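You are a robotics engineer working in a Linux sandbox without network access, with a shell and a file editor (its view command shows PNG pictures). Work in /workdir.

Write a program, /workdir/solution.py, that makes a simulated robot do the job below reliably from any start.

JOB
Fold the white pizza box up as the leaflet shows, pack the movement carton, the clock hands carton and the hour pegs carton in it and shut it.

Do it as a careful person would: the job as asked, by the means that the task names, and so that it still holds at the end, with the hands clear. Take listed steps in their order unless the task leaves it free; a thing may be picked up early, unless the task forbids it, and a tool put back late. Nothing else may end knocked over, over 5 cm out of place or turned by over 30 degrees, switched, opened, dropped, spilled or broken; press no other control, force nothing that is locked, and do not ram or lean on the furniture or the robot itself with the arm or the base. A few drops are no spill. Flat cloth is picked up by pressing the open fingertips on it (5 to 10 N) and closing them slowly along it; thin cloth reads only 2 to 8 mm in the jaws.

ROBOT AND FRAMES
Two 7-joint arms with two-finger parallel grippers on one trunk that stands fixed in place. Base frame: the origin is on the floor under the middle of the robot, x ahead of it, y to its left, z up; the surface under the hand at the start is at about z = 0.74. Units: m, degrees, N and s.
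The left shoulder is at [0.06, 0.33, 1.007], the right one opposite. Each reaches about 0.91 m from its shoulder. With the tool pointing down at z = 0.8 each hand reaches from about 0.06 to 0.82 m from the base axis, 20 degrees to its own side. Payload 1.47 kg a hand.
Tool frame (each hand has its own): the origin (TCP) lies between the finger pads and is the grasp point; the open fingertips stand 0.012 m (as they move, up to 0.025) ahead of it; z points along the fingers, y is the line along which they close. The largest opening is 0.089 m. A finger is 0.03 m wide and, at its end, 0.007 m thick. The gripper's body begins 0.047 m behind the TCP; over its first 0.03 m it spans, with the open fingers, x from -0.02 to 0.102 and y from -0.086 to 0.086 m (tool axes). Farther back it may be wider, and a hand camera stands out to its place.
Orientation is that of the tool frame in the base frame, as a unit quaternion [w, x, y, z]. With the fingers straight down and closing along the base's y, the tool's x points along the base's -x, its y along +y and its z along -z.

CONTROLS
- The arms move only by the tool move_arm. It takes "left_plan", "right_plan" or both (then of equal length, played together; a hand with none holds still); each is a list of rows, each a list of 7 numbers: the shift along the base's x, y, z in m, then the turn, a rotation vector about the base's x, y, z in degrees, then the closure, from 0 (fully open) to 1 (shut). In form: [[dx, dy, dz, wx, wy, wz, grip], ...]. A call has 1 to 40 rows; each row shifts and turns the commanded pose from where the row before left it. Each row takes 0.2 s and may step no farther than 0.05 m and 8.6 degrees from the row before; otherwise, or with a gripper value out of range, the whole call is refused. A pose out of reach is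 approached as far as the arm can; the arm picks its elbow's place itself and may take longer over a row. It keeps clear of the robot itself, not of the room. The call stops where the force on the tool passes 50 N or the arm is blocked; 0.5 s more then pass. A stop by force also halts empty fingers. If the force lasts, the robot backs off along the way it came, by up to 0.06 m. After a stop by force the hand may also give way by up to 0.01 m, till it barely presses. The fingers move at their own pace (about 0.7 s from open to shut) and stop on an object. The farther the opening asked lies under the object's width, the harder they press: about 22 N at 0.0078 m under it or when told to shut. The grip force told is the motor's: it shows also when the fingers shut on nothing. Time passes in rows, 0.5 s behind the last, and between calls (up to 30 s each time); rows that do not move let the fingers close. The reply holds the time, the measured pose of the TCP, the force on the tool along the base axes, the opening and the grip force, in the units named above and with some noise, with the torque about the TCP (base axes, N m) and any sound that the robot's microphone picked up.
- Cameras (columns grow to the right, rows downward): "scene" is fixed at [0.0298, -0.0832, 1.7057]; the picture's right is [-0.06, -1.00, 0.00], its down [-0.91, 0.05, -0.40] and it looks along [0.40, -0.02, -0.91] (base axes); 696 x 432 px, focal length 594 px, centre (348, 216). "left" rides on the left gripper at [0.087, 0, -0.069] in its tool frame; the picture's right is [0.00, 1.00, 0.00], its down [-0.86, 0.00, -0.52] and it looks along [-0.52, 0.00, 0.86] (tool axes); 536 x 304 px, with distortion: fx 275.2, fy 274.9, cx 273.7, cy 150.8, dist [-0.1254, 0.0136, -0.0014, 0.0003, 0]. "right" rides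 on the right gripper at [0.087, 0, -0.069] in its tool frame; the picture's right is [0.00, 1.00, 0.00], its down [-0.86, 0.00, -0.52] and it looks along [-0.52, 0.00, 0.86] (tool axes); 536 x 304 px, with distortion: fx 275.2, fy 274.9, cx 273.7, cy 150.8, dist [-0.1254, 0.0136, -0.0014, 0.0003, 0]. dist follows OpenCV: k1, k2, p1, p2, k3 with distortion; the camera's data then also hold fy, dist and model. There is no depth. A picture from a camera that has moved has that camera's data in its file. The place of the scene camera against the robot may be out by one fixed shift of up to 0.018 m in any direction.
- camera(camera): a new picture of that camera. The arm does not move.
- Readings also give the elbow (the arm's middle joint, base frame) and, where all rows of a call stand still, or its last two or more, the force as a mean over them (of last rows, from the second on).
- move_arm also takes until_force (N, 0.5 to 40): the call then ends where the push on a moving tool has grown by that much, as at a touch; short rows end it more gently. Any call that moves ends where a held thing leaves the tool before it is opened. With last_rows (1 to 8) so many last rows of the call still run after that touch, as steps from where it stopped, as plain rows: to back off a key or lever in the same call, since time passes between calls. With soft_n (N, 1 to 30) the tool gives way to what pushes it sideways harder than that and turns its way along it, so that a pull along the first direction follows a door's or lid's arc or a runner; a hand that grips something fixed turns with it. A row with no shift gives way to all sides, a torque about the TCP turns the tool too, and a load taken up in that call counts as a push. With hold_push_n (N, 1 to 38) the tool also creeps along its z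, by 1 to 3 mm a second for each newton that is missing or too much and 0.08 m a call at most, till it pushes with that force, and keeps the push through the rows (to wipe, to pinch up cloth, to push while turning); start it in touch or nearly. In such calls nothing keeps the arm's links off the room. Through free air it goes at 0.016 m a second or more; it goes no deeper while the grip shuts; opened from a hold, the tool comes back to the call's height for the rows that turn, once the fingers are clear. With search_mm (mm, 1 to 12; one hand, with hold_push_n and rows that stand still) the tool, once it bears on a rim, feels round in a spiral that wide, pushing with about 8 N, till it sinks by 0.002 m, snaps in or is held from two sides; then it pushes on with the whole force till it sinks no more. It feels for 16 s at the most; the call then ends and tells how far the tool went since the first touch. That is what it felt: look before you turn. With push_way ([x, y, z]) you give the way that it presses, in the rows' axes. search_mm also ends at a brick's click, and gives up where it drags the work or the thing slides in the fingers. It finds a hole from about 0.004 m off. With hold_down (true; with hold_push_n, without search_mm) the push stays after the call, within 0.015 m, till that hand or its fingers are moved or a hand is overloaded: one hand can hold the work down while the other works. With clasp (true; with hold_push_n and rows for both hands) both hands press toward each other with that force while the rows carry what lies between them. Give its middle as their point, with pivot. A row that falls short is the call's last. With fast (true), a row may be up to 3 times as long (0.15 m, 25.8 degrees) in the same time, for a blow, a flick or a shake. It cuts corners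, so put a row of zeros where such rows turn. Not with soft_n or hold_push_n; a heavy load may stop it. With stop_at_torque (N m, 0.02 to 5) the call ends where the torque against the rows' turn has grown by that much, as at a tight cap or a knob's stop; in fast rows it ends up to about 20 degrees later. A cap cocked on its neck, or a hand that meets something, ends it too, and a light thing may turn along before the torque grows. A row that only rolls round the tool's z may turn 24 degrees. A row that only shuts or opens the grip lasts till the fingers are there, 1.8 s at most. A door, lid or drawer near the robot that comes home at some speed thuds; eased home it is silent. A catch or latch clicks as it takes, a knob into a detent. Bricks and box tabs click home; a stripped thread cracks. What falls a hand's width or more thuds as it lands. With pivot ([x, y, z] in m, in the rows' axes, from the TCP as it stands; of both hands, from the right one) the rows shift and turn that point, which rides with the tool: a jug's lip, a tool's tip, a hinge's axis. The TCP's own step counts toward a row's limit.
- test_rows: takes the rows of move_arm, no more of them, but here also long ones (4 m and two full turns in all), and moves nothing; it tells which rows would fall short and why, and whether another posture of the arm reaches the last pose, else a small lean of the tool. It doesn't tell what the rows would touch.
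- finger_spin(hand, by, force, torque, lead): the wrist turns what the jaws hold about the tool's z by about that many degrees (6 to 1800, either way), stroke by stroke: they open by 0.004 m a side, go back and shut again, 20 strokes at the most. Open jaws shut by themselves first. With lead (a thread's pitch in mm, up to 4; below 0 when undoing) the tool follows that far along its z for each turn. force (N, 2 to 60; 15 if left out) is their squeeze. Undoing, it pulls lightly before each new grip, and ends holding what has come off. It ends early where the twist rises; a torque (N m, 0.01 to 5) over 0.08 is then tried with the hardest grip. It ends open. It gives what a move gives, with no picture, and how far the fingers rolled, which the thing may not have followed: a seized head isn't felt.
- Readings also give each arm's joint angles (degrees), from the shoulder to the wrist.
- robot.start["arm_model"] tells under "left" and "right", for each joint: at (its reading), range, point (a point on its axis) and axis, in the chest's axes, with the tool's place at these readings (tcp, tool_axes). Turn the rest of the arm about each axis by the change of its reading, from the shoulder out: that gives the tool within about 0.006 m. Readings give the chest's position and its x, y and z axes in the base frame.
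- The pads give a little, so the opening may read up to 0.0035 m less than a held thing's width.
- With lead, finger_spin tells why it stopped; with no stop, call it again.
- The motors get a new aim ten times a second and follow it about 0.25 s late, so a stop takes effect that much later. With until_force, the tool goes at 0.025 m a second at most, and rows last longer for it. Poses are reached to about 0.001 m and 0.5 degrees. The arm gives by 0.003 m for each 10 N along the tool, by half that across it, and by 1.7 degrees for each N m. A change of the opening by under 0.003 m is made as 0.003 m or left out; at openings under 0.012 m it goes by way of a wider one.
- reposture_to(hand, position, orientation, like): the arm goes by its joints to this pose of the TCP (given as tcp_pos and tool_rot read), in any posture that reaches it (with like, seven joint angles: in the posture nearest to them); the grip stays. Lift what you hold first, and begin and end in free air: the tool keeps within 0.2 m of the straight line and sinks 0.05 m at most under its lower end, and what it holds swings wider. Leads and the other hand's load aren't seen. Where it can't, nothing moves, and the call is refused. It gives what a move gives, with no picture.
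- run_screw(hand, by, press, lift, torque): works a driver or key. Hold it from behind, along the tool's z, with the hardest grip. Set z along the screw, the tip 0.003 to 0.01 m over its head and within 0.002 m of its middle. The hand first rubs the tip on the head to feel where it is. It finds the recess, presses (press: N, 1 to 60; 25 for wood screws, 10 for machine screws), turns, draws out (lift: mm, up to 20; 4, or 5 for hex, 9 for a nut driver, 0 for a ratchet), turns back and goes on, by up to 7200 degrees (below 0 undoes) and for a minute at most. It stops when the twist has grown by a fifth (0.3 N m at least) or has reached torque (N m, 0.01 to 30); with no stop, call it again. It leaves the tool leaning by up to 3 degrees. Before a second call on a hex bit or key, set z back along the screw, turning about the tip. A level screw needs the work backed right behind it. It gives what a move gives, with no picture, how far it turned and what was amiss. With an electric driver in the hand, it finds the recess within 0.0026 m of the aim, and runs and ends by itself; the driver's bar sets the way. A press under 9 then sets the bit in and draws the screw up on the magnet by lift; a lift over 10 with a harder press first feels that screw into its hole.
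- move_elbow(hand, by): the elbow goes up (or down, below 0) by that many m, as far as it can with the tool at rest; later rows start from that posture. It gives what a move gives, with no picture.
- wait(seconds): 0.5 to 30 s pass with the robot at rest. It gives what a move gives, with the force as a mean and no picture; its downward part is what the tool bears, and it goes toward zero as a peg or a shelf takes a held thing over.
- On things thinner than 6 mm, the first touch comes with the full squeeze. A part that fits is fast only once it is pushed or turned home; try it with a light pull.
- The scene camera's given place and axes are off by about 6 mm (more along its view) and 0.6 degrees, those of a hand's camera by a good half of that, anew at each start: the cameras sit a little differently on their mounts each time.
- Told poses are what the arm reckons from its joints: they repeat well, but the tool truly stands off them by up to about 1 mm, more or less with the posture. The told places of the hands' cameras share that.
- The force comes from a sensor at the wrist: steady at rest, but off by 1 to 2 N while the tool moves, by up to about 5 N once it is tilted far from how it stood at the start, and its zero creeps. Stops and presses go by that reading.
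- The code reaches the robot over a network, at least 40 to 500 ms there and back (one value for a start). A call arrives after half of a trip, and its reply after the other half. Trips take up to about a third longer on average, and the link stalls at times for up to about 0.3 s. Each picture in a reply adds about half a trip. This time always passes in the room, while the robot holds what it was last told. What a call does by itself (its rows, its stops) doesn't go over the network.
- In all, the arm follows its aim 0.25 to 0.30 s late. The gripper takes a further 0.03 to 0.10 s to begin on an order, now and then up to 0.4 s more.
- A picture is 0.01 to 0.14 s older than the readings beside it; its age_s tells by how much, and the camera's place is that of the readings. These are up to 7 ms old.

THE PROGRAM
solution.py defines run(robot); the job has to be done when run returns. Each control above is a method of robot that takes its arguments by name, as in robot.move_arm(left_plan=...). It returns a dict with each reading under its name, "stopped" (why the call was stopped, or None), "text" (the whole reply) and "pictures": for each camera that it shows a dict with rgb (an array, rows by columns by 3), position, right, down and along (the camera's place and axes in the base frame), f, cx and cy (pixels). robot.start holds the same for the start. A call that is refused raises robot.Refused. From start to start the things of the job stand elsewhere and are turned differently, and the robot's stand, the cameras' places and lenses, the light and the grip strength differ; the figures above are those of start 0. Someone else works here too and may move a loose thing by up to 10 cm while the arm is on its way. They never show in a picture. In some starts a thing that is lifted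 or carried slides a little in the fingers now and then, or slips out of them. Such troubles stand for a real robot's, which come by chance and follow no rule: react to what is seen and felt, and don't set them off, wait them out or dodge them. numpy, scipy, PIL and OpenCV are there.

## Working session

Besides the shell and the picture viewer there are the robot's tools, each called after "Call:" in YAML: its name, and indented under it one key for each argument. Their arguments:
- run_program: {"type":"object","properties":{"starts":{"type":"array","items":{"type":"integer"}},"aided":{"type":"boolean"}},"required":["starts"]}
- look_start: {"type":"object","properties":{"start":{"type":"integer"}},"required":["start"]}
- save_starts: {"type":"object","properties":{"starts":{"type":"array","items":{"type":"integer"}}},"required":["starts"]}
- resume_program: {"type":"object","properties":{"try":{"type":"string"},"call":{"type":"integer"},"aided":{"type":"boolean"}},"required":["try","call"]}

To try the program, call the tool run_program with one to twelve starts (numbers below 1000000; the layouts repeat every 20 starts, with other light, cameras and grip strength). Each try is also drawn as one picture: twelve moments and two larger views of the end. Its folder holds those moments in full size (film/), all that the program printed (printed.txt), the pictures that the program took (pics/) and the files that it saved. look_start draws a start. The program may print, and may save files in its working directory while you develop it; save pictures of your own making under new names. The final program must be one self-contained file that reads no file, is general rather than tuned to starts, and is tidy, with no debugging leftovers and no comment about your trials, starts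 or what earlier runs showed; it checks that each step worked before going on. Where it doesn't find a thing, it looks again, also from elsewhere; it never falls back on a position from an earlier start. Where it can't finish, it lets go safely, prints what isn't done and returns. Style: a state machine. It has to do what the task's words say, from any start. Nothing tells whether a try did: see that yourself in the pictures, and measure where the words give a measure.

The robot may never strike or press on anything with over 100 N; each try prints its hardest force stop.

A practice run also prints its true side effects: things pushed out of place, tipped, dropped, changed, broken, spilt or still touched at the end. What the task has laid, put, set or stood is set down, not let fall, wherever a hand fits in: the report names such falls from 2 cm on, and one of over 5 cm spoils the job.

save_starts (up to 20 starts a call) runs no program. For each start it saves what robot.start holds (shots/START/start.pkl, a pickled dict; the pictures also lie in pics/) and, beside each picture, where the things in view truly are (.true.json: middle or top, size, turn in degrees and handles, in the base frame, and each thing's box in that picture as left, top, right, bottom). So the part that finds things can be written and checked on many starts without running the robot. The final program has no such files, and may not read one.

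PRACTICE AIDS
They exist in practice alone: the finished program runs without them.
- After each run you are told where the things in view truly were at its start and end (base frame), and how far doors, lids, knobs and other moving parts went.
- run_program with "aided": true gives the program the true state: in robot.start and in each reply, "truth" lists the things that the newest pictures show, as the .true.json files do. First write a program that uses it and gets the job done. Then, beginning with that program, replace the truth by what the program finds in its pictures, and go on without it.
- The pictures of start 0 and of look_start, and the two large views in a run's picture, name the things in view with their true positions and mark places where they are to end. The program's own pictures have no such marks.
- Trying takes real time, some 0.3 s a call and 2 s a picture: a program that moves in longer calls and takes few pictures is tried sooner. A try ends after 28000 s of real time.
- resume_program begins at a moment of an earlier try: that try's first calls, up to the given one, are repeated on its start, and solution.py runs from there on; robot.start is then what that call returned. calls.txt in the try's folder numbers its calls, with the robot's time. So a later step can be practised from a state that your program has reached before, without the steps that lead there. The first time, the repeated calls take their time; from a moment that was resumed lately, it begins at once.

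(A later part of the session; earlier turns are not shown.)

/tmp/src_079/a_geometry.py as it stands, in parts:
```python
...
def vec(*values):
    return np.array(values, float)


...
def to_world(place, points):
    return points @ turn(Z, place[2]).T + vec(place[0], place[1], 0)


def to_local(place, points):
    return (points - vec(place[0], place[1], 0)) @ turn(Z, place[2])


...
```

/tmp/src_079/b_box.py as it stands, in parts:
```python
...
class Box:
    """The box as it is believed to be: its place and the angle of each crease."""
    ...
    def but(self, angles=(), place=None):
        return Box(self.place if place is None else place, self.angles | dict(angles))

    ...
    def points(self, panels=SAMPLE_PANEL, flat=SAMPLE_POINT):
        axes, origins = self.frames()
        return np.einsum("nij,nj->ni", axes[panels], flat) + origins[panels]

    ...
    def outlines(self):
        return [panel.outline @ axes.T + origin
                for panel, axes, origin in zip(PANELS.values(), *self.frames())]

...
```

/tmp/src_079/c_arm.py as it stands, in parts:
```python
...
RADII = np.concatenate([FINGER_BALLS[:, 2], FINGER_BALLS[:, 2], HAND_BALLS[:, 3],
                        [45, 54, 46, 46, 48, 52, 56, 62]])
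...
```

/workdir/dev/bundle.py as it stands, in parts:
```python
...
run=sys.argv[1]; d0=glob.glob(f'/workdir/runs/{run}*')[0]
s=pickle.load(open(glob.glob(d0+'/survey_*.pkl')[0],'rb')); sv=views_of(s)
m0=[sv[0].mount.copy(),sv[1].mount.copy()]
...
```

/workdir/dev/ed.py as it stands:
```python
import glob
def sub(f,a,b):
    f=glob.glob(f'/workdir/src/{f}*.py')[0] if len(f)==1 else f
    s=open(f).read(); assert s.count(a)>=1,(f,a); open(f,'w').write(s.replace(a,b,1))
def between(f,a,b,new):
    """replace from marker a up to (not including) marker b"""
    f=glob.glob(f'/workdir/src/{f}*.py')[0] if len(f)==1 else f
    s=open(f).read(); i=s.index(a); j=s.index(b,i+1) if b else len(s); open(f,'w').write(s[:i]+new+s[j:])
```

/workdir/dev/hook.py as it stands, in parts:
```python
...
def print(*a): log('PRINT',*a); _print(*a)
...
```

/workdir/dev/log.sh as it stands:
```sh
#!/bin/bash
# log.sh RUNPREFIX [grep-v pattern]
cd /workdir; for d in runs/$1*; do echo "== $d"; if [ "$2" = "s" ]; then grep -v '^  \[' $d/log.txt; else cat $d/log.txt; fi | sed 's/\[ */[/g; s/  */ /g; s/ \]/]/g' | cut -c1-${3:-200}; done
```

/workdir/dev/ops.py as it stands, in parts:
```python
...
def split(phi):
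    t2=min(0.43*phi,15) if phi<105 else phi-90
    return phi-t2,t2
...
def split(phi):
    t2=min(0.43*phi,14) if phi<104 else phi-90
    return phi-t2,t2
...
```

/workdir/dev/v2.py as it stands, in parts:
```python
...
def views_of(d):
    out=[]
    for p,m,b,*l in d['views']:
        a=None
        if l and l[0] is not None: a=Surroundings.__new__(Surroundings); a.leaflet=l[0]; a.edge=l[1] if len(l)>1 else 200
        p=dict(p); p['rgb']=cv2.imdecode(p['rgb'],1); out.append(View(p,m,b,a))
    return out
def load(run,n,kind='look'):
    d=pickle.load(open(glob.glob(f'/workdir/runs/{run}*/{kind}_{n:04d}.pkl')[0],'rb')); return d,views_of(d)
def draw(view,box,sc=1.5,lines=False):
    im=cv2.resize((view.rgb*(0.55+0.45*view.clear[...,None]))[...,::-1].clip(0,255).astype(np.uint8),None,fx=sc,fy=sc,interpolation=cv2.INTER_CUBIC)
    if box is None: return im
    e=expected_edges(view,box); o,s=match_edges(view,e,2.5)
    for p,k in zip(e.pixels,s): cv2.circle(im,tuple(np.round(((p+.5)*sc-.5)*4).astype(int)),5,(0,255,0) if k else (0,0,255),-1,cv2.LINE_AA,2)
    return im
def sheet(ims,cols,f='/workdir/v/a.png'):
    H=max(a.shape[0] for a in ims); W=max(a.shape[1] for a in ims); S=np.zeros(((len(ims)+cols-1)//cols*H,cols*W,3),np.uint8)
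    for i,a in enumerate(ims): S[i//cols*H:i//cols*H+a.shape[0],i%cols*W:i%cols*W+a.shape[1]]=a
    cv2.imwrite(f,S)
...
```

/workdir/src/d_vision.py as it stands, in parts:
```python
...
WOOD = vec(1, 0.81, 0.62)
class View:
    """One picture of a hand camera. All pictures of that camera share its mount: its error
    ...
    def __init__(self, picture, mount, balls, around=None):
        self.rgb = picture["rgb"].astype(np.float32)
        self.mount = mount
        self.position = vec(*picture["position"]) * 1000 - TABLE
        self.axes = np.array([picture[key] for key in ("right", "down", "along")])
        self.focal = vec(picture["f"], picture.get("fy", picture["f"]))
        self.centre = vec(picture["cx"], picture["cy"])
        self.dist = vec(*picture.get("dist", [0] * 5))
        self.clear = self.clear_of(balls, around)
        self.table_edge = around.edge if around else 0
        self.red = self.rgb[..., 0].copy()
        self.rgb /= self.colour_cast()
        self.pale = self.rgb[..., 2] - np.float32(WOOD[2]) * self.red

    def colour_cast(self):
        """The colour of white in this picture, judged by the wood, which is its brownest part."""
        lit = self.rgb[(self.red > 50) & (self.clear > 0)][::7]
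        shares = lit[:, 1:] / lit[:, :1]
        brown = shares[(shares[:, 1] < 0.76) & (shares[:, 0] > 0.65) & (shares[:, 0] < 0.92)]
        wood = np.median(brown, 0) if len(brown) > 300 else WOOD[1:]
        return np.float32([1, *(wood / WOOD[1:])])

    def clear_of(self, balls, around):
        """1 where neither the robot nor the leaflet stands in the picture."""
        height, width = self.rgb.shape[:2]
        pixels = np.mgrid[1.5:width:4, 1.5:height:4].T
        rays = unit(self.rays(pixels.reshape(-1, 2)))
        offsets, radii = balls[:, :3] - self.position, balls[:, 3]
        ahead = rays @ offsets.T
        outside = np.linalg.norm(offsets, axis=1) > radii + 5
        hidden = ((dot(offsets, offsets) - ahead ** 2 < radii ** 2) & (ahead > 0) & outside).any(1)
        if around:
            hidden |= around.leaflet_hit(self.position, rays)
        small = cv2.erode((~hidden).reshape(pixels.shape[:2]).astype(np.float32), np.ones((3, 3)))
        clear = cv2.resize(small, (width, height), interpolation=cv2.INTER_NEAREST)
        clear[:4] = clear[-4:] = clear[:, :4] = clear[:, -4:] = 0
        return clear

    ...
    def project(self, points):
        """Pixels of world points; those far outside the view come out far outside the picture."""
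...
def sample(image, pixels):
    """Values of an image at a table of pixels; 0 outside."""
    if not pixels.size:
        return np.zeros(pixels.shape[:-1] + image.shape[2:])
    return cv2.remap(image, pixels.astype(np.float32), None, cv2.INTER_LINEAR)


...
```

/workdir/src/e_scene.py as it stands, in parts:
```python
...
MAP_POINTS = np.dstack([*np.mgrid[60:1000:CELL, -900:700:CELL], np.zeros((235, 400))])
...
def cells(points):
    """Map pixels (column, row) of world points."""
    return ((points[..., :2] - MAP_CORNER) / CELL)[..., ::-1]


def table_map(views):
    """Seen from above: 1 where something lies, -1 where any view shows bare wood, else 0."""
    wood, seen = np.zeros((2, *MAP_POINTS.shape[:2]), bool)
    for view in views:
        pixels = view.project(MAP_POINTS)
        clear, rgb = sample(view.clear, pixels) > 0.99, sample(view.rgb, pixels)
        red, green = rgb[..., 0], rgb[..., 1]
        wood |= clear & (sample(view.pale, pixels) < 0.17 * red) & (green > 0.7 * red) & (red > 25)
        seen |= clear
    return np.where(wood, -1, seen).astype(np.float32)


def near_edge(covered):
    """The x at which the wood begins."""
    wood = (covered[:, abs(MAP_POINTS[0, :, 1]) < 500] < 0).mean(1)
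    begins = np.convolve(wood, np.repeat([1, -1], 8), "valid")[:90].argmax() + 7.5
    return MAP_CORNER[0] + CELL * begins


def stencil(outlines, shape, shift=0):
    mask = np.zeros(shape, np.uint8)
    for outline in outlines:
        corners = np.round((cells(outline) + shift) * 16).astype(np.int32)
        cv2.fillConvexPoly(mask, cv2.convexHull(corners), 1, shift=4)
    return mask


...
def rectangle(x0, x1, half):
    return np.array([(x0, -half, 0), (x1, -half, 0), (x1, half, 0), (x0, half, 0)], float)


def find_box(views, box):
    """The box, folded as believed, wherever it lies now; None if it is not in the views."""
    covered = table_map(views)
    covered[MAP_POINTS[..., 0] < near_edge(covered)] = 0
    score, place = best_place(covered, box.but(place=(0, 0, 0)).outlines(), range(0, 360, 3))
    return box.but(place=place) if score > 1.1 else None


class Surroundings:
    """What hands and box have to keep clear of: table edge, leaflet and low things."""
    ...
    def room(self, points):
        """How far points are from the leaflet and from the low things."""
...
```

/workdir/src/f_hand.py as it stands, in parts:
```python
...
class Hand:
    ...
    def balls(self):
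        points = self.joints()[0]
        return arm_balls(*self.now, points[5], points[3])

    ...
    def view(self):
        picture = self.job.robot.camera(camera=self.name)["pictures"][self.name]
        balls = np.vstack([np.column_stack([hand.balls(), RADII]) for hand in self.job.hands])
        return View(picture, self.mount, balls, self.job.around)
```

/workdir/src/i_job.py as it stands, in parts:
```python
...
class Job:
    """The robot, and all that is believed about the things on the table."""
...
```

```bash
cd /workdir; export OMP_NUM_THREADS=1 OPENBLAS_NUM_THREADS=1; cat > dev/colour.py <<'E'
import sys,json; sys.path.insert(0,'/workdir/dev')
from v2 import *
import v2
def things(s):
    T={}
    for c in ['scene','left','right']:
        for t in json.load(open(f'/workdir/shots/{s}/pics/000_{c}.true.json'))['things']: T[t['name']]=t
    return T
def tbox(T):
    c=np.array(T['white pizza box']['centre']); num=np.zeros(2)
    for n,t in T.items():
        if n.split('box ')[-1] in ('back wall','lid','lid flap','front wall','wall top','inner wall') and 'pivot' in t:
            d=(np.array(t['pivot'])-c)[:2]; num+=(1 if 'front' in n or 'top' in n or 'inner' in n else -1)*d*np.linalg.norm(d)
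    return Box((*c[:2]*1000,np.degrees(np.arctan2(num[1],num[0]))-90))
def shot(s):
    st=pickle.load(open(f'/workdir/shots/{s}/start.pkl','rb')); T=things(s)
    class R: start=st
    job=Job(R); balls=np.vstack([np.column_stack([h.balls(),RADII]) for h in job.hands])
    return [View(st['pictures'][h.name],h.mount,balls) for h in job.hands],tbox(T),T,st
SS=sorted(int(d.split('/')[-1]) for d in glob.glob('/workdir/shots/*'))
def labels(v,box,T):
    own=stencil(box.outlines(),MAP_POINTS.shape[:2]); inn=cv2.erode(own,np.ones((7,7)))>0
    ring=(cv2.dilate(own,np.ones((61,61)))>0)&~(cv2.dilate(own,np.ones((7,7)))>0)
    ring&=to_local(box.place,MAP_POINTS)[...,1]<190
    px=v.project(MAP_POINTS); ok=sample(v.clear,px)>0.99
    return px,inn&ok,ring&ok
if __name__=='__main__':
    np.set_printoptions(precision=2)
    for s in SS:
        vs,box,T,st=shot(s); o=f'{s:3d}'
        for v,c in zip(vs,('left','right')):
            px,inn,ring=labels(v,box,T); rgb=sample(st['pictures'][c]['rgb'].astype(np.float32),px)+.01
            br=rgb[...,2]/rgb[...,0]; n=sample(v.rgb,px)+.01; nb=n[...,2]/n[...,0]
            if inn.sum()<50: continue
            w=ring&(br<0.8*np.median(br[inn]))
            o+=f" | W {np.percentile(br[inn],[3,50,97])} R{np.median(rgb[inn][:,0]):3.0f} wood {np.percentile(br[w],[3,50,97])} R{np.median(rgb[w][:,0]):3.0f} n {np.percentile(nb[inn],3):.2f} {np.percentile(nb[w],90):.2f}"
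        print(o)
E
python3 dev/colour.py | sed 's/\[ */[/g; s/  */ /g; s/0\././g'
```

```text
 0 | W [.96 .99 1. ] R157 wood [.6 .62 .69] R123 n .97 .65 | W [.93 .95 .96] R145 wood [.56 .58 .63] R117 n .98 .63
 1 | W [.92 .94 .95] R206 wood [.56 .58 .62] R158 n .97 .63 | W [.93 .94 .94] R200 wood [.55 .57 .62] R143 n 1.00 .64
 2 | W [.96 .97 .98] R180 wood [.57 .6 .73] R126 n .98 .64 | W [.9 .91 .92] R165 wood [.52 .55 .58] R119 n 1.00 .64
 3 | W [.91 .92 .93] R175 wood [.54 .57 .72] R111 n 1.00 .73 | W [.91 .93 .94] R199 wood [.53 .56 .6 ] R143 n .99 .64
 4 | W [.97 .98 .99] R177 wood [.58 .6 .69] R130 n .99 .65 | W [.92 .94 .95] R152 wood [.54 .57 .62] R120 n .99 .64
 5 | W [.96 .99 1. ] R161 wood [.59 .61 .71] R111 n .98 .67 | W [.93 .95 .96] R136 wood [.54 .58 .61] R104 n 1.00 .65
 6 | W [.99 1. 1.02] R173 wood [.58 .61 .73] R118 n .98 .64 | W [1.02 1.04 1.05] R156 wood [.6 .63 .67] R112 n .99 .64
 7 | W [1.1 1.12 1.13] R165 wood [.67 .7 .79] R124 n .97 .65 | W [1.02 1.04 1.05] R181 wood [.61 .64 .69] R132 n .98 .64
 8 | W [.88 .9 .91] R157 wood [.53 .55 .65] R105 n 1.00 .66 | W [.94 .96 .97] R147 wood [.56 .59 .62] R103 n .99 .64
 9 | W [.93 .94 .94] R175 wood [.55 .59 .67] R125 n .97 .65 | W [.93 .95 .96] R165 wood [.54 .59 .62] R117 n .99 .65
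 10 | W [.91 .93 .95] R159 wood [.54 .57 .71] R120 n .97 .65 | W [.87 .89 .9 ] R172 wood [.52 .55 .59] R129 n .99 .64
 11 | W [.91 .92 .93] R168 wood [.54 .56 .6 ] R120 n .99 .64 | W [.92 .93 .95] R195 wood [.54 .57 .61] R141 n .99 .64
 12 | W [.99 1.01 1.01] R205 wood [.59 .62 .71] R149 n .99 .65 | W [.97 .98 .99] R183 wood [.57 .6 .63] R133 n 1.00 .64
 13 | W [.97 .98 .99] R154 wood [.58 .6 .72] R111 n 1.00 .65 | W [.95 .96 .97] R173 wood [.55 .59 .64] R121 n .99 .65
 14 | W [.97 .99 1. ] R158 wood [.59 .61 .72] R114 n .98 .64 | W [.93 .95 .95] R150 wood [.54 .58 .6 ] R107 n 1.00 .64
 15 | W [.95 .97 .98] R129 wood [.56 .59 .67] R 93 n .97 .63 | W [.95 .98 .99] R144 wood [.56 .6 .64] R105 n .98 .65
 16 | W [.88 .9 .91] R236 wood [.53 .56 .64] R169 n .97 .65 | W [1.04 1.05 1.06] R173 wood [.62 .66 .69] R127 n .99 .64
 17 | W [.93 .94 .95] R194 wood [.58 .6 .72] R137 n .98 .67 | W [.91 .93 .95] R167 wood [.53 .56 .6 ] R119 n 1.00 .64
 18 | W [.85 .87 .87] R161 wood [.5 .52 .61] R111 n 1.01 .66 | W [.91 .93 .94] R169 wood [.53 .57 .6 ] R120 n .99 .64
 19 | W [.93 .95 .96] R152 wood [.56 .59 .73] R 93 n .99 .71 | W [.89 .9 .92] R153 wood [.51 .55 .58] R111 n .99 .64
 26 | W [.73 .77 .89] R191 wood [.42 .48 .56] R114 n .82 .60 | W [.76 .8 .95] R195 wood [.43 .54 .59] R 95 n .84 .64
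 47 | W [.84 .9 .98] R161 wood [.47 .55 .68] R120 n .87 .62 | W [.78 .82 .92] R175 wood [.45 .54 .59] R101 n .87 .63
100 | W [.98 1. 1.01] R142 wood [.6 .62 .69] R108 n 1.00 .65 | W [.93 .94 .95] R183 wood [.55 .57 .6 ] R134 n .99 .64
101 | W [.85 .87 .88] R156 wood [.5 .53 .6 ] R118 n 1.00 .64 | W [.91 .93 .94] R163 wood [.54 .56 .61] R114 n 1.00 .64
102 | W [.84 .86 .87] R189 wood [.49 .52 .63] R122 n .98 .64 | W [.85 .94 .94] R192 wood [.48 .53 .62] R156 n .94 .64
103 | W [1.07 1.09 1.1 ] R135 wood [.66 .68 .85] R 97 n .98 .75 | W [1.02 1.04 1.06] R150 wood [.61 .64 .7 ] R107 n .98 .64
104 | W [.96 .97 .98] R136 wood [.57 .59 .69] R 93 n 1.01 .65 | W [.97 .99 1. ] R154 wood [.55 .6 .65] R113 n .99 .65
105 | W [.95 .96 .97] R180 wood [.58 .61 .67] R128 n .98 .67 | W [1.18 1.2 1.21] R132 wood [.7 .75 .78] R 97 n 1.02 .67
106 | W [.87 .88 .89] R211 wood [.51 .54 .6 ] R153 n .98 .64 | W [.92 .94 .95] R215 wood [.54 .57 .61] R157 n .99 .64
107 | W [.99 1.01 1.02] R147 wood [.59 .62 .71] R110 n .99 .65 | W [.91 .93 .94] R153 wood [.53 .56 .6 ] R112 n 1.00 .64
108 | W [.94 .96 .97] R209 wood [.57 .6 .69] R142 n .96 .65 | W [.97 .99 .99] R192 wood [.58 .61 .66] R138 n .99 .64
109 | W [.94 .96 .97] R219 wood [.57 .61 .66] R161 n .96 .66 | W [.97 .99 1. ] R183 wood [.57 .62 .66] R134 n .98 .65
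110 | W [1. 1.03 1.04] R142 wood [.6 .64 .71] R104 n .98 .65 | W [1.04 1.05 1.06] R141 wood [.62 .66 .71] R103 n .98 .65
111 | W [.91 .93 .94] R181 wood [.54 .57 .61] R132 n .98 .63 | W [1.05 1.06 1.07] R150 wood [.61 .65 .69] R107 n .99 .64
112 | W [.97 .98 1. ] R186 wood [.58 .61 .7 ] R131 n .98 .65 | W [1. 1.02 1.02] R176 wood [.59 .62 .66] R128 n .99 .64
113 | W [1.04 1.05 1.06] R167 wood [.63 .65 .76] R123 n .99 .65 | W [1. 1.01 1.02] R141 wood [.58 .61 .64] R 99 n 1.00 .64
114 | W [.96 .97 .97] R210 wood [.57 .6 .73] R153 n .95 .67 | W [.93 1. 1. ] R202 wood [.51 .57 .65] R169 n .95 .63
115 | W [.92 .95 .96] R183 wood [.56 .58 .74] R120 n .98 .70 | W [.94 .96 .97] R177 wood [.56 .59 .62] R131 n 1.00 .65
116 | W [1. 1.02 1.03] R196 wood [.6 .63 .73] R137 n .98 .65 | W [1.06 1.08 1.09] R183 wood [.61 .67 .71] R135 n .99 .65
117 | W [.96 .97 .98] R162 wood [.59 .61 .74] R117 n .99 .68 | W [.89 .91 .92] R198 wood [.51 .54 .58] R142 n 1.01 .64
118 | W [1.01 1.04 1.05] R238 wood [.65 .67 .76] R173 n .94 .66 | W [1.06 1.08 1.09] R180 wood [.63 .67 .72] R130 n .98 .64
119 | W [.89 .9 .91] R194 wood [.53 .56 .65] R140 n 1.00 .66 | W [.87 .89 .9 ] R174 wood [.5 .53 .57] R123 n 1.00 .64
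120 | W [.96 .98 1. ] R135 wood [.58 .6 .65] R102 n .99 .65 | W [.92 .94 .95] R129 wood [.54 .57 .6 ] R100 n 1.01 .64
121 | W [.96 .98 .99] R184 wood [.59 .61 .71] R141 n .98 .66 | W [1.03 1.05 1.05] R203 wood [.62 .66 .72] R157 n .98 .64
122 | W [.92 .93 .93] R212 wood [.55 .57 .68] R145 n .98 .65 | W [.98 .99 1. ] R210 wood [.58 .61 .65] R151 n .99 .64
123 | W [1.01 1.03 1.03] R138 wood [.61 .64 .8 ] R 93 n .99 .72 | W [.95 .96 .97] R169 wood [.56 .59 .65] R118 n .99 .64
124 | W [.89 .9 .92] R183 wood [.52 .55 .63] R140 n .99 .65 | W [.92 .93 .94] R181 wood [.54 .56 .62] R133 n 1.01 .64
125 | W [.89 .94 1.03] R169 wood [.53 .58 .72] R109 n .88 .67 | W [.83 .85 .95] R173 wood [.47 .53 .57] R117 n .97 .65
126 | W [.98 .99 .99] R167 wood [.58 .6 .74] R118 n .98 .64 | W [.93 .94 .95] R166 wood [.54 .57 .61] R119 n 1.00 .64
127 | W [.99 1.01 1.02] R180 wood [.62 .63 .71] R138 n .97 .65 | W [1.01 1.03 1.04] R164 wood [.6 .63 .68] R119 n .99 .64
128 | W [.98 1. 1.01] R166 wood [.59 .62 .72] R106 n .98 .65 | W [1.02 1.04 1.05] R162 wood [.6 .64 .69] R111 n .98 .64
129 | W [.93 .94 .95] R130 wood [.54 .58 .66] R 93 n 1.00 .66 | W [.92 .93 .94] R138 wood [.53 .57 .6 ] R 98 n 1.00 .64
130 | W [.97 .99 1.01] R135 wood [.58 .61 .72] R101 n .99 .66 | W [.97 .98 .99] R151 wood [.58 .61 .65] R113 n .99 .64
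131 | W [1.01 1.02 1.03] R211 wood [.61 .63 .67] R152 n .97 .62 | W [.98 .99 .99] R187 wood [.58 .61 .64] R139 n .99 .64
132 | W [.92 .95 .96] R159 wood [.55 .58 .66] R114 n .98 .65 | W [1. 1. 1.] R255 wood [.57 .59 .63] R215 n 1.04 .64
133 | W [.71 .76 .79] R144 wood [.42 .45 .56] R 97 n .93 .64 | W [.85 .94 .95] R196 wood [.55 .57 .6 ] R140 n .91 .64
134 | W [1.04 1.05 1.06] R171 wood [.63 .66 .78] R125 n .98 .65 | W [.95 .96 .97] R160 wood [.55 .58 .61] R121 n 1.00 .64
135 | W [.88 .95 .96] R165 wood [.56 .59 .69] R125 n .95 .67 | W [.86 .93 .94] R156 wood [.54 .58 .61] R124 n .93 .65
136 | W [1.06 1.07 1.08] R169 wood [.65 .68 .78] R126 n .98 .66 | W [1.01 1.03 1.04] R173 wood [.62 .66 .68] R137 n .97 .64
139 | W [.92 .94 .96] R178 wood [.55 .58 .68] R121 n .96 .63 | W [1.01 1.03 1.05] R167 wood [.58 .63 .67] R114 n .98 .64
```

```bash
cd /workdir; export OMP_NUM_THREADS=1 OPENBLAS_NUM_THREADS=1; python3 - <<'E'
import cv2,glob,numpy as np
np.set_printoptions(precision=2,suppress=True,linewidth=220)
for run in ('079_start20','079_start25','079_start26','079_start31','080_start47'):
  for c in ('left','right'):
    r=[]
    for f in sorted(glob.glob(f'runs/{run}/pics/*_{c}.png'))[:60:3]:
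        im=cv2.blur(cv2.imread(f)[...,::-1].astype(np.float32),(5,5)).reshape(-1,3)[::5]; im=im[(im[:,0]>60)]
        br=im[:,2]/im[:,0]; w=im[(br>0.7)&(im[:,0]>np.percentile(im[:,0],50))]
        r.append((np.median(w[:,2]/w[:,0]),np.median(w[:,0])))
    r=np.array(r); print(run,c,r[:,0],r[:,1].astype(int))
E
```

```text
079_start20 left [1.   1.   1.   0.99 1.01 0.99 1.   1.   1.01 1.01 1.   1.   0.95 0.97 0.95 0.97 0.95] [193 145 156 159 153 157 149 159 174 145 158 151 163 170 153 155 143]
079_start20 right [0.98 0.98 0.99 0.99 0.96 0.99 0.99 0.98 0.96 0.98 0.97 0.96 0.99 0.97 0.96] [149 152 158 144 149 137 143 151 145 148 128 125 137 147 144]
079_start25 left [1.04 1.03 1.05 1.05 1.05 1.06 1.06] [168 175 185 177 184 203 186]
079_start25 right [0.99 0.98 1.   0.98 0.99 1.  ] [200 198 195 183 186 193]
079_start26 left [0.79 0.84 0.75 0.82 0.89 0.76 0.79 0.89 0.74 0.86] [154 141 224 162 120 141 154 138 182 135]
079_start26 right [0.79 0.85 0.78 0.76 0.81 0.78 0.77 0.81 0.85 0.76] [196 146 220 202 162 215 215 158 148 178]
079_start31 left [0.95 0.94 0.95 0.95 0.96 0.96 0.95] [149 135 144 140 144 153 159]
079_start31 right [0.99 0.98 0.98 0.98 0.98 0.98] [136 157 148 127 122 135]
080_start47 left [0.88 0.88 0.92 0.85 0.88 0.92 0.85] [158 159 154 178 174 134 184]
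080_start47 right [0.8  0.8  0.79 0.8  0.8  0.79 0.8 ] [185 189 197 186 187 184 176]
```

```bash
cd /workdir/dev; export OMP_NUM_THREADS=1 OPENBLAS_NUM_THREADS=1; cp -r ../src /tmp/src_080; python3 - <<'E'
from ed import *
between('d','        self.rgb /= self.colour_cast()','    def clear_of','''        self.wood = self.wood_colour()
        self.rgb *= np.float32(WOOD * self.wood[0] / self.wood)
        self.pale = self.rgb[..., 2] - np.float32(WOOD[2]) * self.red

    def wood_colour(self):
        """The colour of the wood, which is the brownest part of the picture; it tells the cast."""
        lit = self.rgb[(self.red > 40) & (self.red < 250) & (self.clear > 0)][::7]
        green, blue = lit[:, 1:].T / lit[:, 0]
        warm = (green > 0.62) & (green < 1) & (blue < green - 0.1)
        if warm.sum() < 400:
            return 120 * WOOD
        brown = warm & (blue < 1.4 * np.sort(blue[warm])[200])
        return np.median(lit[brown, 0]) * vec(1, np.median(green[brown]), np.median(blue[brown]))

''')
sub('e','''        wood |= clear & (sample(view.pale, pixels) < 0.17 * red) & (green > 0.7 * red) & (red > 25)''',
'''        brown = sample(view.pale, pixels) < np.minimum(0.15 * view.wood[0], 0.22 * red)
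        wood |= clear & brown & (green > 0.7 * red) & (red > 25)''')
E
cat > evalsurvey.py <<'E'
import sys,json; sys.path.insert(0,'/workdir/dev')
import v2
from v2 import *
def high_of(run):
    d=glob.glob(f'/workdir/runs/{run}*')[0]; fs=sorted(glob.glob(d+'/survey_*.pkl'))
    if fs:
        s=pickle.load(open(fs[0],'rb')); s['views']=s['views'][:6]; return views_of(s)
    s=pickle.load(open(sorted(glob.glob('/workdir/runs/080_start46/survey_*.pkl'))[0],'rb')); out=[]
    ps=[f for f in sorted(glob.glob(d+'/pics/*.png')) if '000_' not in f][:6]
    for f,(p,m,b,*_) in zip(ps,s['views']):
        j=json.load(open(f[:-3]+'json')); j['rgb']=cv2.imread(f)[...,::-1]; out.append(View(j,np.zeros(8),b))
    return out
if __name__=='__main__':
  ims=[]
  for run in sys.argv[1:]:
    vs=high_of(run); cov=table_map(vs); box=find_box(vs,Box((0,0,0))); im=np.dstack([(cov+1)*100]*3).astype(np.uint8)
    sc=[]; bp=v2.best_place
    def spy(*a,**k):
        r=bp(*a,**k); sc.append(r[0]); return r
    v2.best_place=spy; find_box(vs,Box((0,0,0)))
    try:
        a=Surroundings(vs,box); im[(a.free<0)&(im[...,0]>150)]=(80,80,255); im[(a.free<0)&(im[...,0]<150)&(im[...,2]<150)]=(0,0,150)
        cv2.polylines(im,[cells(to_world(a.leaflet,rectangle(0,195,210))).astype(np.int32)],1,(0,255,0))
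    except Exception as e: print(e)
    v2.best_place=bp
    print(run,np.round(sc,2).tolist(),[int(v.wood[0]) for v in vs],[round(float(v.wood[2]/v.wood[0]),2) for v in vs])
    im=np.ascontiguousarray(im[::-1,::-1]); cv2.putText(im,run,(4,14),0,0.5,(0,255,255),1); ims.append(im)
  sheet(ims,4)
E
cd ..; python3 dev/evalsurvey.py $(ls runs | grep -E '^(079|080)') 071_start0 071_start11
```

```text
079_start20 [1.58, 1.85] [124, 96, 130, 111, 120, 112] [0.64, 0.61, 0.63, 0.61, 0.62, 0.61]
079_start22 [1.85, 1.88] [134, 116, 119, 132, 123, 115] [0.62, 0.64, 0.62, 0.64, 0.62, 0.63]
079_start24 [1.84, 1.96] [93, 130, 90, 138, 91, 139] [0.59, 0.57, 0.58, 0.57, 0.57, 0.57]
079_start25 [1.61, 1.89] [130, 172, 129, 164, 144, 155] [0.67, 0.63, 0.66, 0.62, 0.66, 0.62]
079_start26 [1.88, 1.92] [104, 105, 96, 102, 102, 95] [0.55, 0.53, 0.55, 0.53, 0.54, 0.56]
079_start29 [1.68, 1.9] [114, 144, 121, 151, 113, 137] [0.7, 0.57, 0.69, 0.57, 0.68, 0.56]
079_start31 [1.77, 1.92] [130, 105, 109, 109, 109, 113] [0.61, 0.61, 0.6, 0.61, 0.59, 0.61]
079_start34 [1.78, 1.91] [116, 118, 109, 114, 107, 109] [0.67, 0.64, 0.66, 0.63, 0.65, 0.62]
080_start40 [1.58, 1.86] [149, 146, 151, 145, 153, 145] [0.58, 0.58, 0.57, 0.58, 0.57, 0.58]
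080_start41 [1.8, 1.91] [116, 106, 115, 100, 121, 102] [0.55, 0.54, 0.55, 0.54, 0.55, 0.54]
080_start42 [1.88, 1.88] [122, 108, 109, 104, 106, 96] [0.59, 0.55, 0.59, 0.54, 0.58, 0.53]
080_start43 [1.77, 1.93] [117, 92, 106, 98, 108, 101] [0.57, 0.58, 0.57, 0.58, 0.58, 0.59]
080_start44 [1.83, 1.96] [115, 137, 103, 145, 103, 137] [0.6, 0.65, 0.59, 0.64, 0.58, 0.64]
080_start45 [1.61, 1.88] [158, 154, 168, 146, 144, 160] [0.58, 0.51, 0.58, 0.51, 0.57, 0.51]
080_start46 [1.91, 1.9] [112, 88, 107, 93, 105, 96] [0.64, 0.59, 0.64, 0.59, 0.63, 0.59]
080_start47 [1.88, 1.77] [107, 112, 110, 108, 100, 103] [0.6, 0.52, 0.6, 0.53, 0.6, 0.55]
080_start48 [1.85, 1.93] [112, 114, 109, 104, 114, 112] [0.57, 0.54, 0.57, 0.53, 0.56, 0.54]
080_start49 [1.68, 1.88] [152, 116, 147, 126, 151, 136] [0.65, 0.66, 0.64, 0.66, 0.62, 0.66]
071_start0 [1.55, 1.85] [129, 107, 131, 111, 125, 109] [0.63, 0.59, 0.62, 0.58, 0.62, 0.58]
071_start11 [1.74, 1.92] [131, 132, 131, 132, 137, 131] [0.57, 0.58, 0.57, 0.57, 0.57, 0.57]
```

View /workdir/v/a.png

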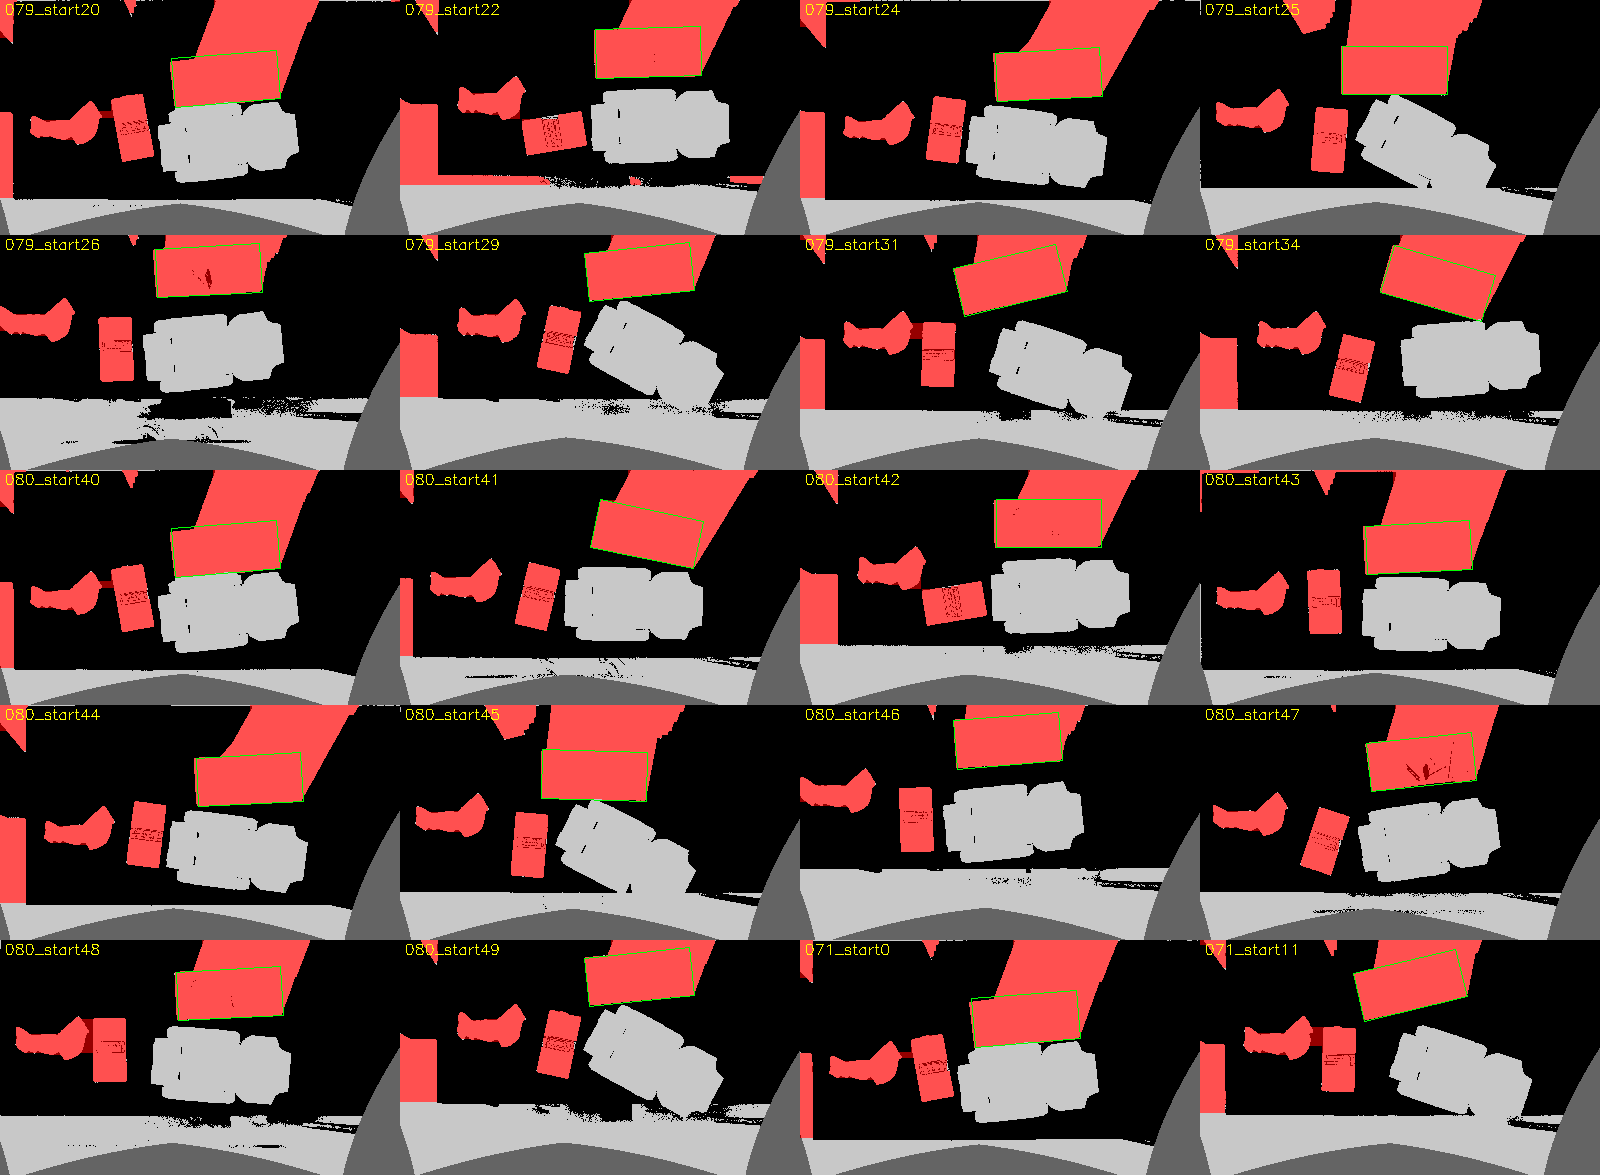

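```bash
cd /workdir/dev; export OMP_NUM_THREADS=1 OPENBLAS_NUM_THREADS=1; python3 - <<'E'
from ed import *
sub('e','0.22 * red','0.16 * red')
E
cd ..; python3 - <<'E'
import sys; sys.path.insert(0,'dev')
from evalsurvey import *
import os
for run in [r for r in sorted(os.listdir('runs')) if r[:3] in('079','080')]:
    vs=high_of(run); cov=table_map(vs); e=near_edge(cov); w=(cov[:,abs(MAP_POINTS[0,:,1])<500]<0).mean(1); i=int((e-60)/4)
    print(run[4:],e,np.round(w[max(i-8,0):i+4:2],2).tolist(),end=' | ')
E
echo; dev/log.sh 080_start49 x 170 | grep -v CARTON | sed -n '1,200p' | grep -nE 'STATE|PLAN|LOOK|slide|PRINT|hold|touch' | cut -c1-170 | sed -n 1,70p
```

```text
start20 202.0 [0.0, 0.0, 0.0, 0.0, 0.46, 1.0] | start22 294.0 [0.0, 0.04, 0.05, 0.08, 0.07, 1.0] | start24 198.0 [0.0, 0.0, 0.0, 0.0, 0.02, 1.0] | start25 246.0 [0.0, 0.0, 0.0, 0.0, 0.0, 0.74] | start26 342.0 [0.34, 0.35, 0.31, 0.36, 0.61, 0.92] | start29 342.0 [0.0, 0.0, 0.0, 0.04, 0.12, 0.85] | start31 298.0 [0.0, 0.01, 0.02, 0.03, 0.23, 0.88] | start34 294.0 [0.0, 0.0, 0.0, 0.02, 0.02, 1.0] | start40 198.0 [0.0, 0.0, 0.0, 0.0, 0.04, 1.0] | start41 246.0 [0.0, 0.0, 0.0, 0.01, 0.02, 1.0] | start42 298.0 [0.0, 0.0, 0.0, 0.0, 0.49, 1.0] | start43 198.0 [0.0, 0.01, 0.0, 0.0, 0.09, 1.0] | start44 198.0 [0.0, 0.0, 0.0, 0.0, 0.0, 1.0] | start45 250.0 [0.0, 0.0, 0.0, 0.0, 0.28, 0.73] | start46 342.0 [0.0, 0.0, 0.0, 0.07, 0.21, 1.0] | start47 246.0 [0.0, 0.0, 0.0, 0.0, 0.05, 1.0] | start48 294.0 [0.02, 0.1, 0.09, 0.12, 0.16, 1.0] | start49 342.0 [0.1, 0.09, 0.1, 0.13, 0.25, 0.84] | 
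2:STATE 0 find the things try 1 call 0 t 0 05:18:29
10:STATE 11 pack the first carton try 1 call 28 t 47 05:19:22
11: PLAN margin 24 box [545.4 -246.1 -28.3] -> [482. -200. -8.] work left cam90 lean0@-180 [30. 33. 6.] hold - 0.4s
13: LOOK 32 seen 0.77 moved [0.4 -0.1 -0.1] err 0.1 1.2 -0.13 
16: [35] 65 touch_down r[0.1 -60.3 2.8] F[0.1 -0. 0.5] w80 STOP touch
17: [36] 66 hold r[-0.4 -60.3 2.6] F[-0.2 -1.3 10.] w82
18: [37] 69 slide_box r[-50.7 -47.9 3.1] F[0.2 1. 1.8] w80 STOP stopped in row 10 (right hand): the held thing left the tool; the commanded pose is now the measured one
20: LOOK 39 seen 0.80 moved [31. -10.9 -13.1] err -2.4 3.0 0.35 
21: PLAN margin 24 box [513. -210.9 -21.1] -> [482. -200. -8.] work left cam90 lean0@-180 [30. 33. 6.] hold - 0.4s
22: LOOK 41 seen 0.73 moved [-0.2 0. -0.] err -2.6 3.0 0.33 
25: [44] 79 touch_down r[0.2 -59.8 3.] F[0.2 -0.2 1.1] w80 STOP touch
26: [45] 80 hold r[-0.1 -60. 2.7] F[0.7 0.6 8.5] w81
27: [46] 82 slide_box r[-17.3 -60.4 2.4] F[3.2 -1. 6.5] w81
30: LOOK 49 seen 0.66 moved [21.9 -7.7 -12.] err -3.3 1.2 0.05 
31: PLAN margin 24 box [503.9 -207.7 -20.] -> [482. -200. -8.] work left cam90 lean0@-180 [30. 33. 6.] hold - 0.4s
32: LOOK 51 seen 0.71 moved [0.2 -0.1 0.1] err -3.1 1.1 0.11 
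35: [54] 92 touch_down r[0.4 -59.7 3.1] F[0.4 -0.1 1.1] w80 STOP touch
36: [55] 94 hold r[-0.2 -59.7 2.7] F[0.9 -0.1 8.9] w81
37: [56] 95 slide_box r[-9.7 -61. 2.5] F[3.4 -0.7 6.7] w81
40: LOOK 59 seen 0.84 moved [17.6 -4.8 -10.9] err -2.3 0.6 0.27 
41: PLAN margin 24 box [499.6 -204.8 -18.9] -> [482. -200. -8.] work left cam90 lean0@-180 [30. 33. 6.] hold - 0.4s
42: LOOK 61 seen 0.80 moved [-0.5 0.1 -0.1] err -2.8 0.8 0.21 
45: [64] 105 touch_down r[1.2 -59.7 3.2] F[0.3 0.2 1.] w80 STOP touch
46: [65] 107 hold r[0.2 -59.7 2.7] F[1.6 0.6 8.5] w82
47: [66] 108 slide_box r[-4.3 -61.5 2.5] F[2.6 -0.9 6.8] w81
50: LOOK 69 seen 0.82 moved [17.2 -3.9 -10.8] err -2.0 0.7 0.27 
51:PRINT pack the first carton: there is no room to work
53:STATE 11 pack the first carton try 2 call 69 t 111 05:20:39
54: PLAN margin 24 box [499.2 -203.9 -18.8] -> [482. -200. -8.] work left cam90 lean0@-180 [30. 33. 6.] hold - 0.4s
55: LOOK 71 seen 0.78 moved [-0.7 0.3 -0.] err -2.7 1.0 0.22 
58: [74] 118 touch_down r[0.4 -59.8 2.9] F[0.3 -0.5 0.8] w80 STOP touch
59: [75] 120 hold r[-0.3 -59.5 2.4] F[-0.3 -0.6 10.6] w82
60: [76] 122 slide_box r[-4.4 -61.9 2.4] F[3.1 -1.1 6.9] w81
63: LOOK 79 seen 0.77 moved [17.7 0.7 -10.8] err -1.8 4.9 0.15 
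64: PLAN margin 24 box [499.7 -199.3 -18.8] -> [482. -200. -8.] work left cam90 lean0@-180 [30. 33. 6.] hold - 0.4s
65: LOOK 81 seen 0.78 moved [-0.1 -0. 0.1] err -1.9 4.9 0.21 
68: [84] 131 touch_down r[0.5 -60.3 3.] F[0.1 -0.2 1.9] w80 STOP touch
69: [85] 133 hold r[0. -60.4 2.6] F[0.1 -0.3 9.4] w81
70: [86] 134 slide_box r[-3.6 -66. 2.3] F[2.5 0.5 7.2] w81
73: LOOK 89 seen 0.73 moved [17.9 5. -10.7] err -0.7 8.9 0.15 
74: PLAN margin 9 box [499.9 -195. -18.7] work left cam90 lean0@-180 [30. 33. 6.] hold - 0.0s
75: LOOK 92 seen 0.94 moved [0.2 -9.5 0.4] err -0.5 -0.6 0.51 
77: [96] 153 take_carton l[63.7 281.5 10.8] F[0. 0.5 0.] w74 STOP touch
82: [103] 164 carry l[30.8 33.9 4.4] F[-0.3 0.1 0.1] w58 STOP touch
85: LOOK 106 seen 1.00 moved [-0.5 0.2 0.] err -1.0 -0.3 0.53 
87:STATE 12 pack the second carton try 1 call 106 t 168 05:21:46
88: PLAN margin 24 box [499.5 -204.3 -18.3] work left cam90 lean0@-180 [-57. -4. 6.] hold - 0.0s
89: LOOK 108 seen 0.97 moved [0.1 0.5 -0.2] err -0.9 0.2 0.30 
91: [112] 177 take_carton l[-21.4 272.6 11.2] F[-0.4 0.2 0.1] w48 STOP touch
96: [119] 188 carry l[-57.2 -6.6 4.9] F[-0.7 0.2 -0.2] w32 STOP touch
99: LOOK 122 seen 0.99 moved [0.5 -0.2 0.1] err -0.4 0.0 0.42 
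101:STATE 13 pack the third carton try 1 call 122 t 190 05:22:10
102: PLAN margin -5 box [500.1 -204. -18.4] -> [452. -200. -8.] work left cam0 lean0@-180 [30. -40. 6.] hold - 0.4s
104: LOOK 126 seen 0.76 moved [-2.3 1.6 -0.2] err -2.7 1.5 0.24 
107: [129] 205 touch_down r[-0.2 -59.8 18.9] F[-0.3 -0.5 1.3] w81 STOP touch
108: [130] 206 touch_down r[0.2 -60.1 18.9] F[0.1 -1. 1.1] w81 STOP touch
109: [131] 207 touch_down r[0.3 -59.8 19.] F[0.5 -0.5 1.2] w81 STOP touch
110: [132] 208 touch_down r[0.6 -59.8 19.] F[0.3 -0.9 1.2] w81 STOP touch
111:PRINT pack the third carton: the right hand met something on its way down
114:STATE 13 pack the third carton try 2 call 133 t 210 05:22:29
115: PLAN margin -5 box [497.9 -202.4 -18.6] -> [452. -200. -8.] work left cam0 lean0@-180 [30. -40. 6.] hold - 0.5s
116: LOOK 134 seen 0.76 moved [-0.2 0. 0.] err -2.9 1.6 0.25 
119: [137] 216 touch_down r[0.4 -60.3 18.7] F[0.5 -0.7 1.9] w81 STOP touch
120: [138] 217 touch_down r[0.2 -60.3 18.6] F[0.4 -0.7 2.3] w81 STOP touch
121: [139] 218 touch_down r[0.4 -60.4 18.7] F[-0.4 -0.7 1.2] w81 STOP touch
122: [140] 219 touch_down r[0.1 -60.4 18.6] F[-0.3 -0.7 1.8] w81 STOP touch
123:PRINT pack the third carton: the right hand met something on its way down
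126:STATE 13 pack the third carton try 3 call 141 t 221 05:22:45
127: PLAN margin -5 box [497.7 -202.4 -18.6] -> [452. -200. -8.] work left cam0 lean0@-180 [30. -40. 6.] hold - 0.4s
128: LOOK 142 seen 0.76 moved [0. -0. 0.] err -2.9 1.5 0.25 
```

```bash
cd /workdir; export OMP_NUM_THREADS=1 OPENBLAS_NUM_THREADS=1; ls runs/080_start49/film; python3 - <<'E'
import sys; sys.path.insert(0,'dev')
from evalsurvey import *
vs=high_of('080_start49'); box=find_box(vs,Box((0,0,0))); a=Surroundings(vs,box)
for pl in ((513,-211,-21),(504,-208,-20),(500,-204,-18.7),(482,-200,-8)):
    P=box.but(place=pl).points(); l,lo=a.room(P); print(pl,l.min().round(),lo.min().round(),P[lo.argmin()].round())
d,v=load('080_start49',92); d2,v2_=load('080_start49',106)
f=sorted(glob.glob('runs/080_start49/film/*'))
sheet([draw(v[0],Box(*d['true']),1.4),cv2.imread(f[5])],2)
E
```

```text
00_0s.png
01_21s.png
02_44s.png
03_69s.png
04_87s.png
05_103s.png
06_117s.png
07_137s.png
08_165s.png
09_195s.png
10_230s.png
11_264s.png
(513, -211, -21) 45.0 10.0 [503.  -1.   2.]
(504, -208, -20) 53.0 10.0 [508.  -1.   2.]
(500, -204, -18.7) 58.0 7.0 [500.   3.   2.]
(482, -200, -8) 87.0 11.0 [593. -21.   2.]
```

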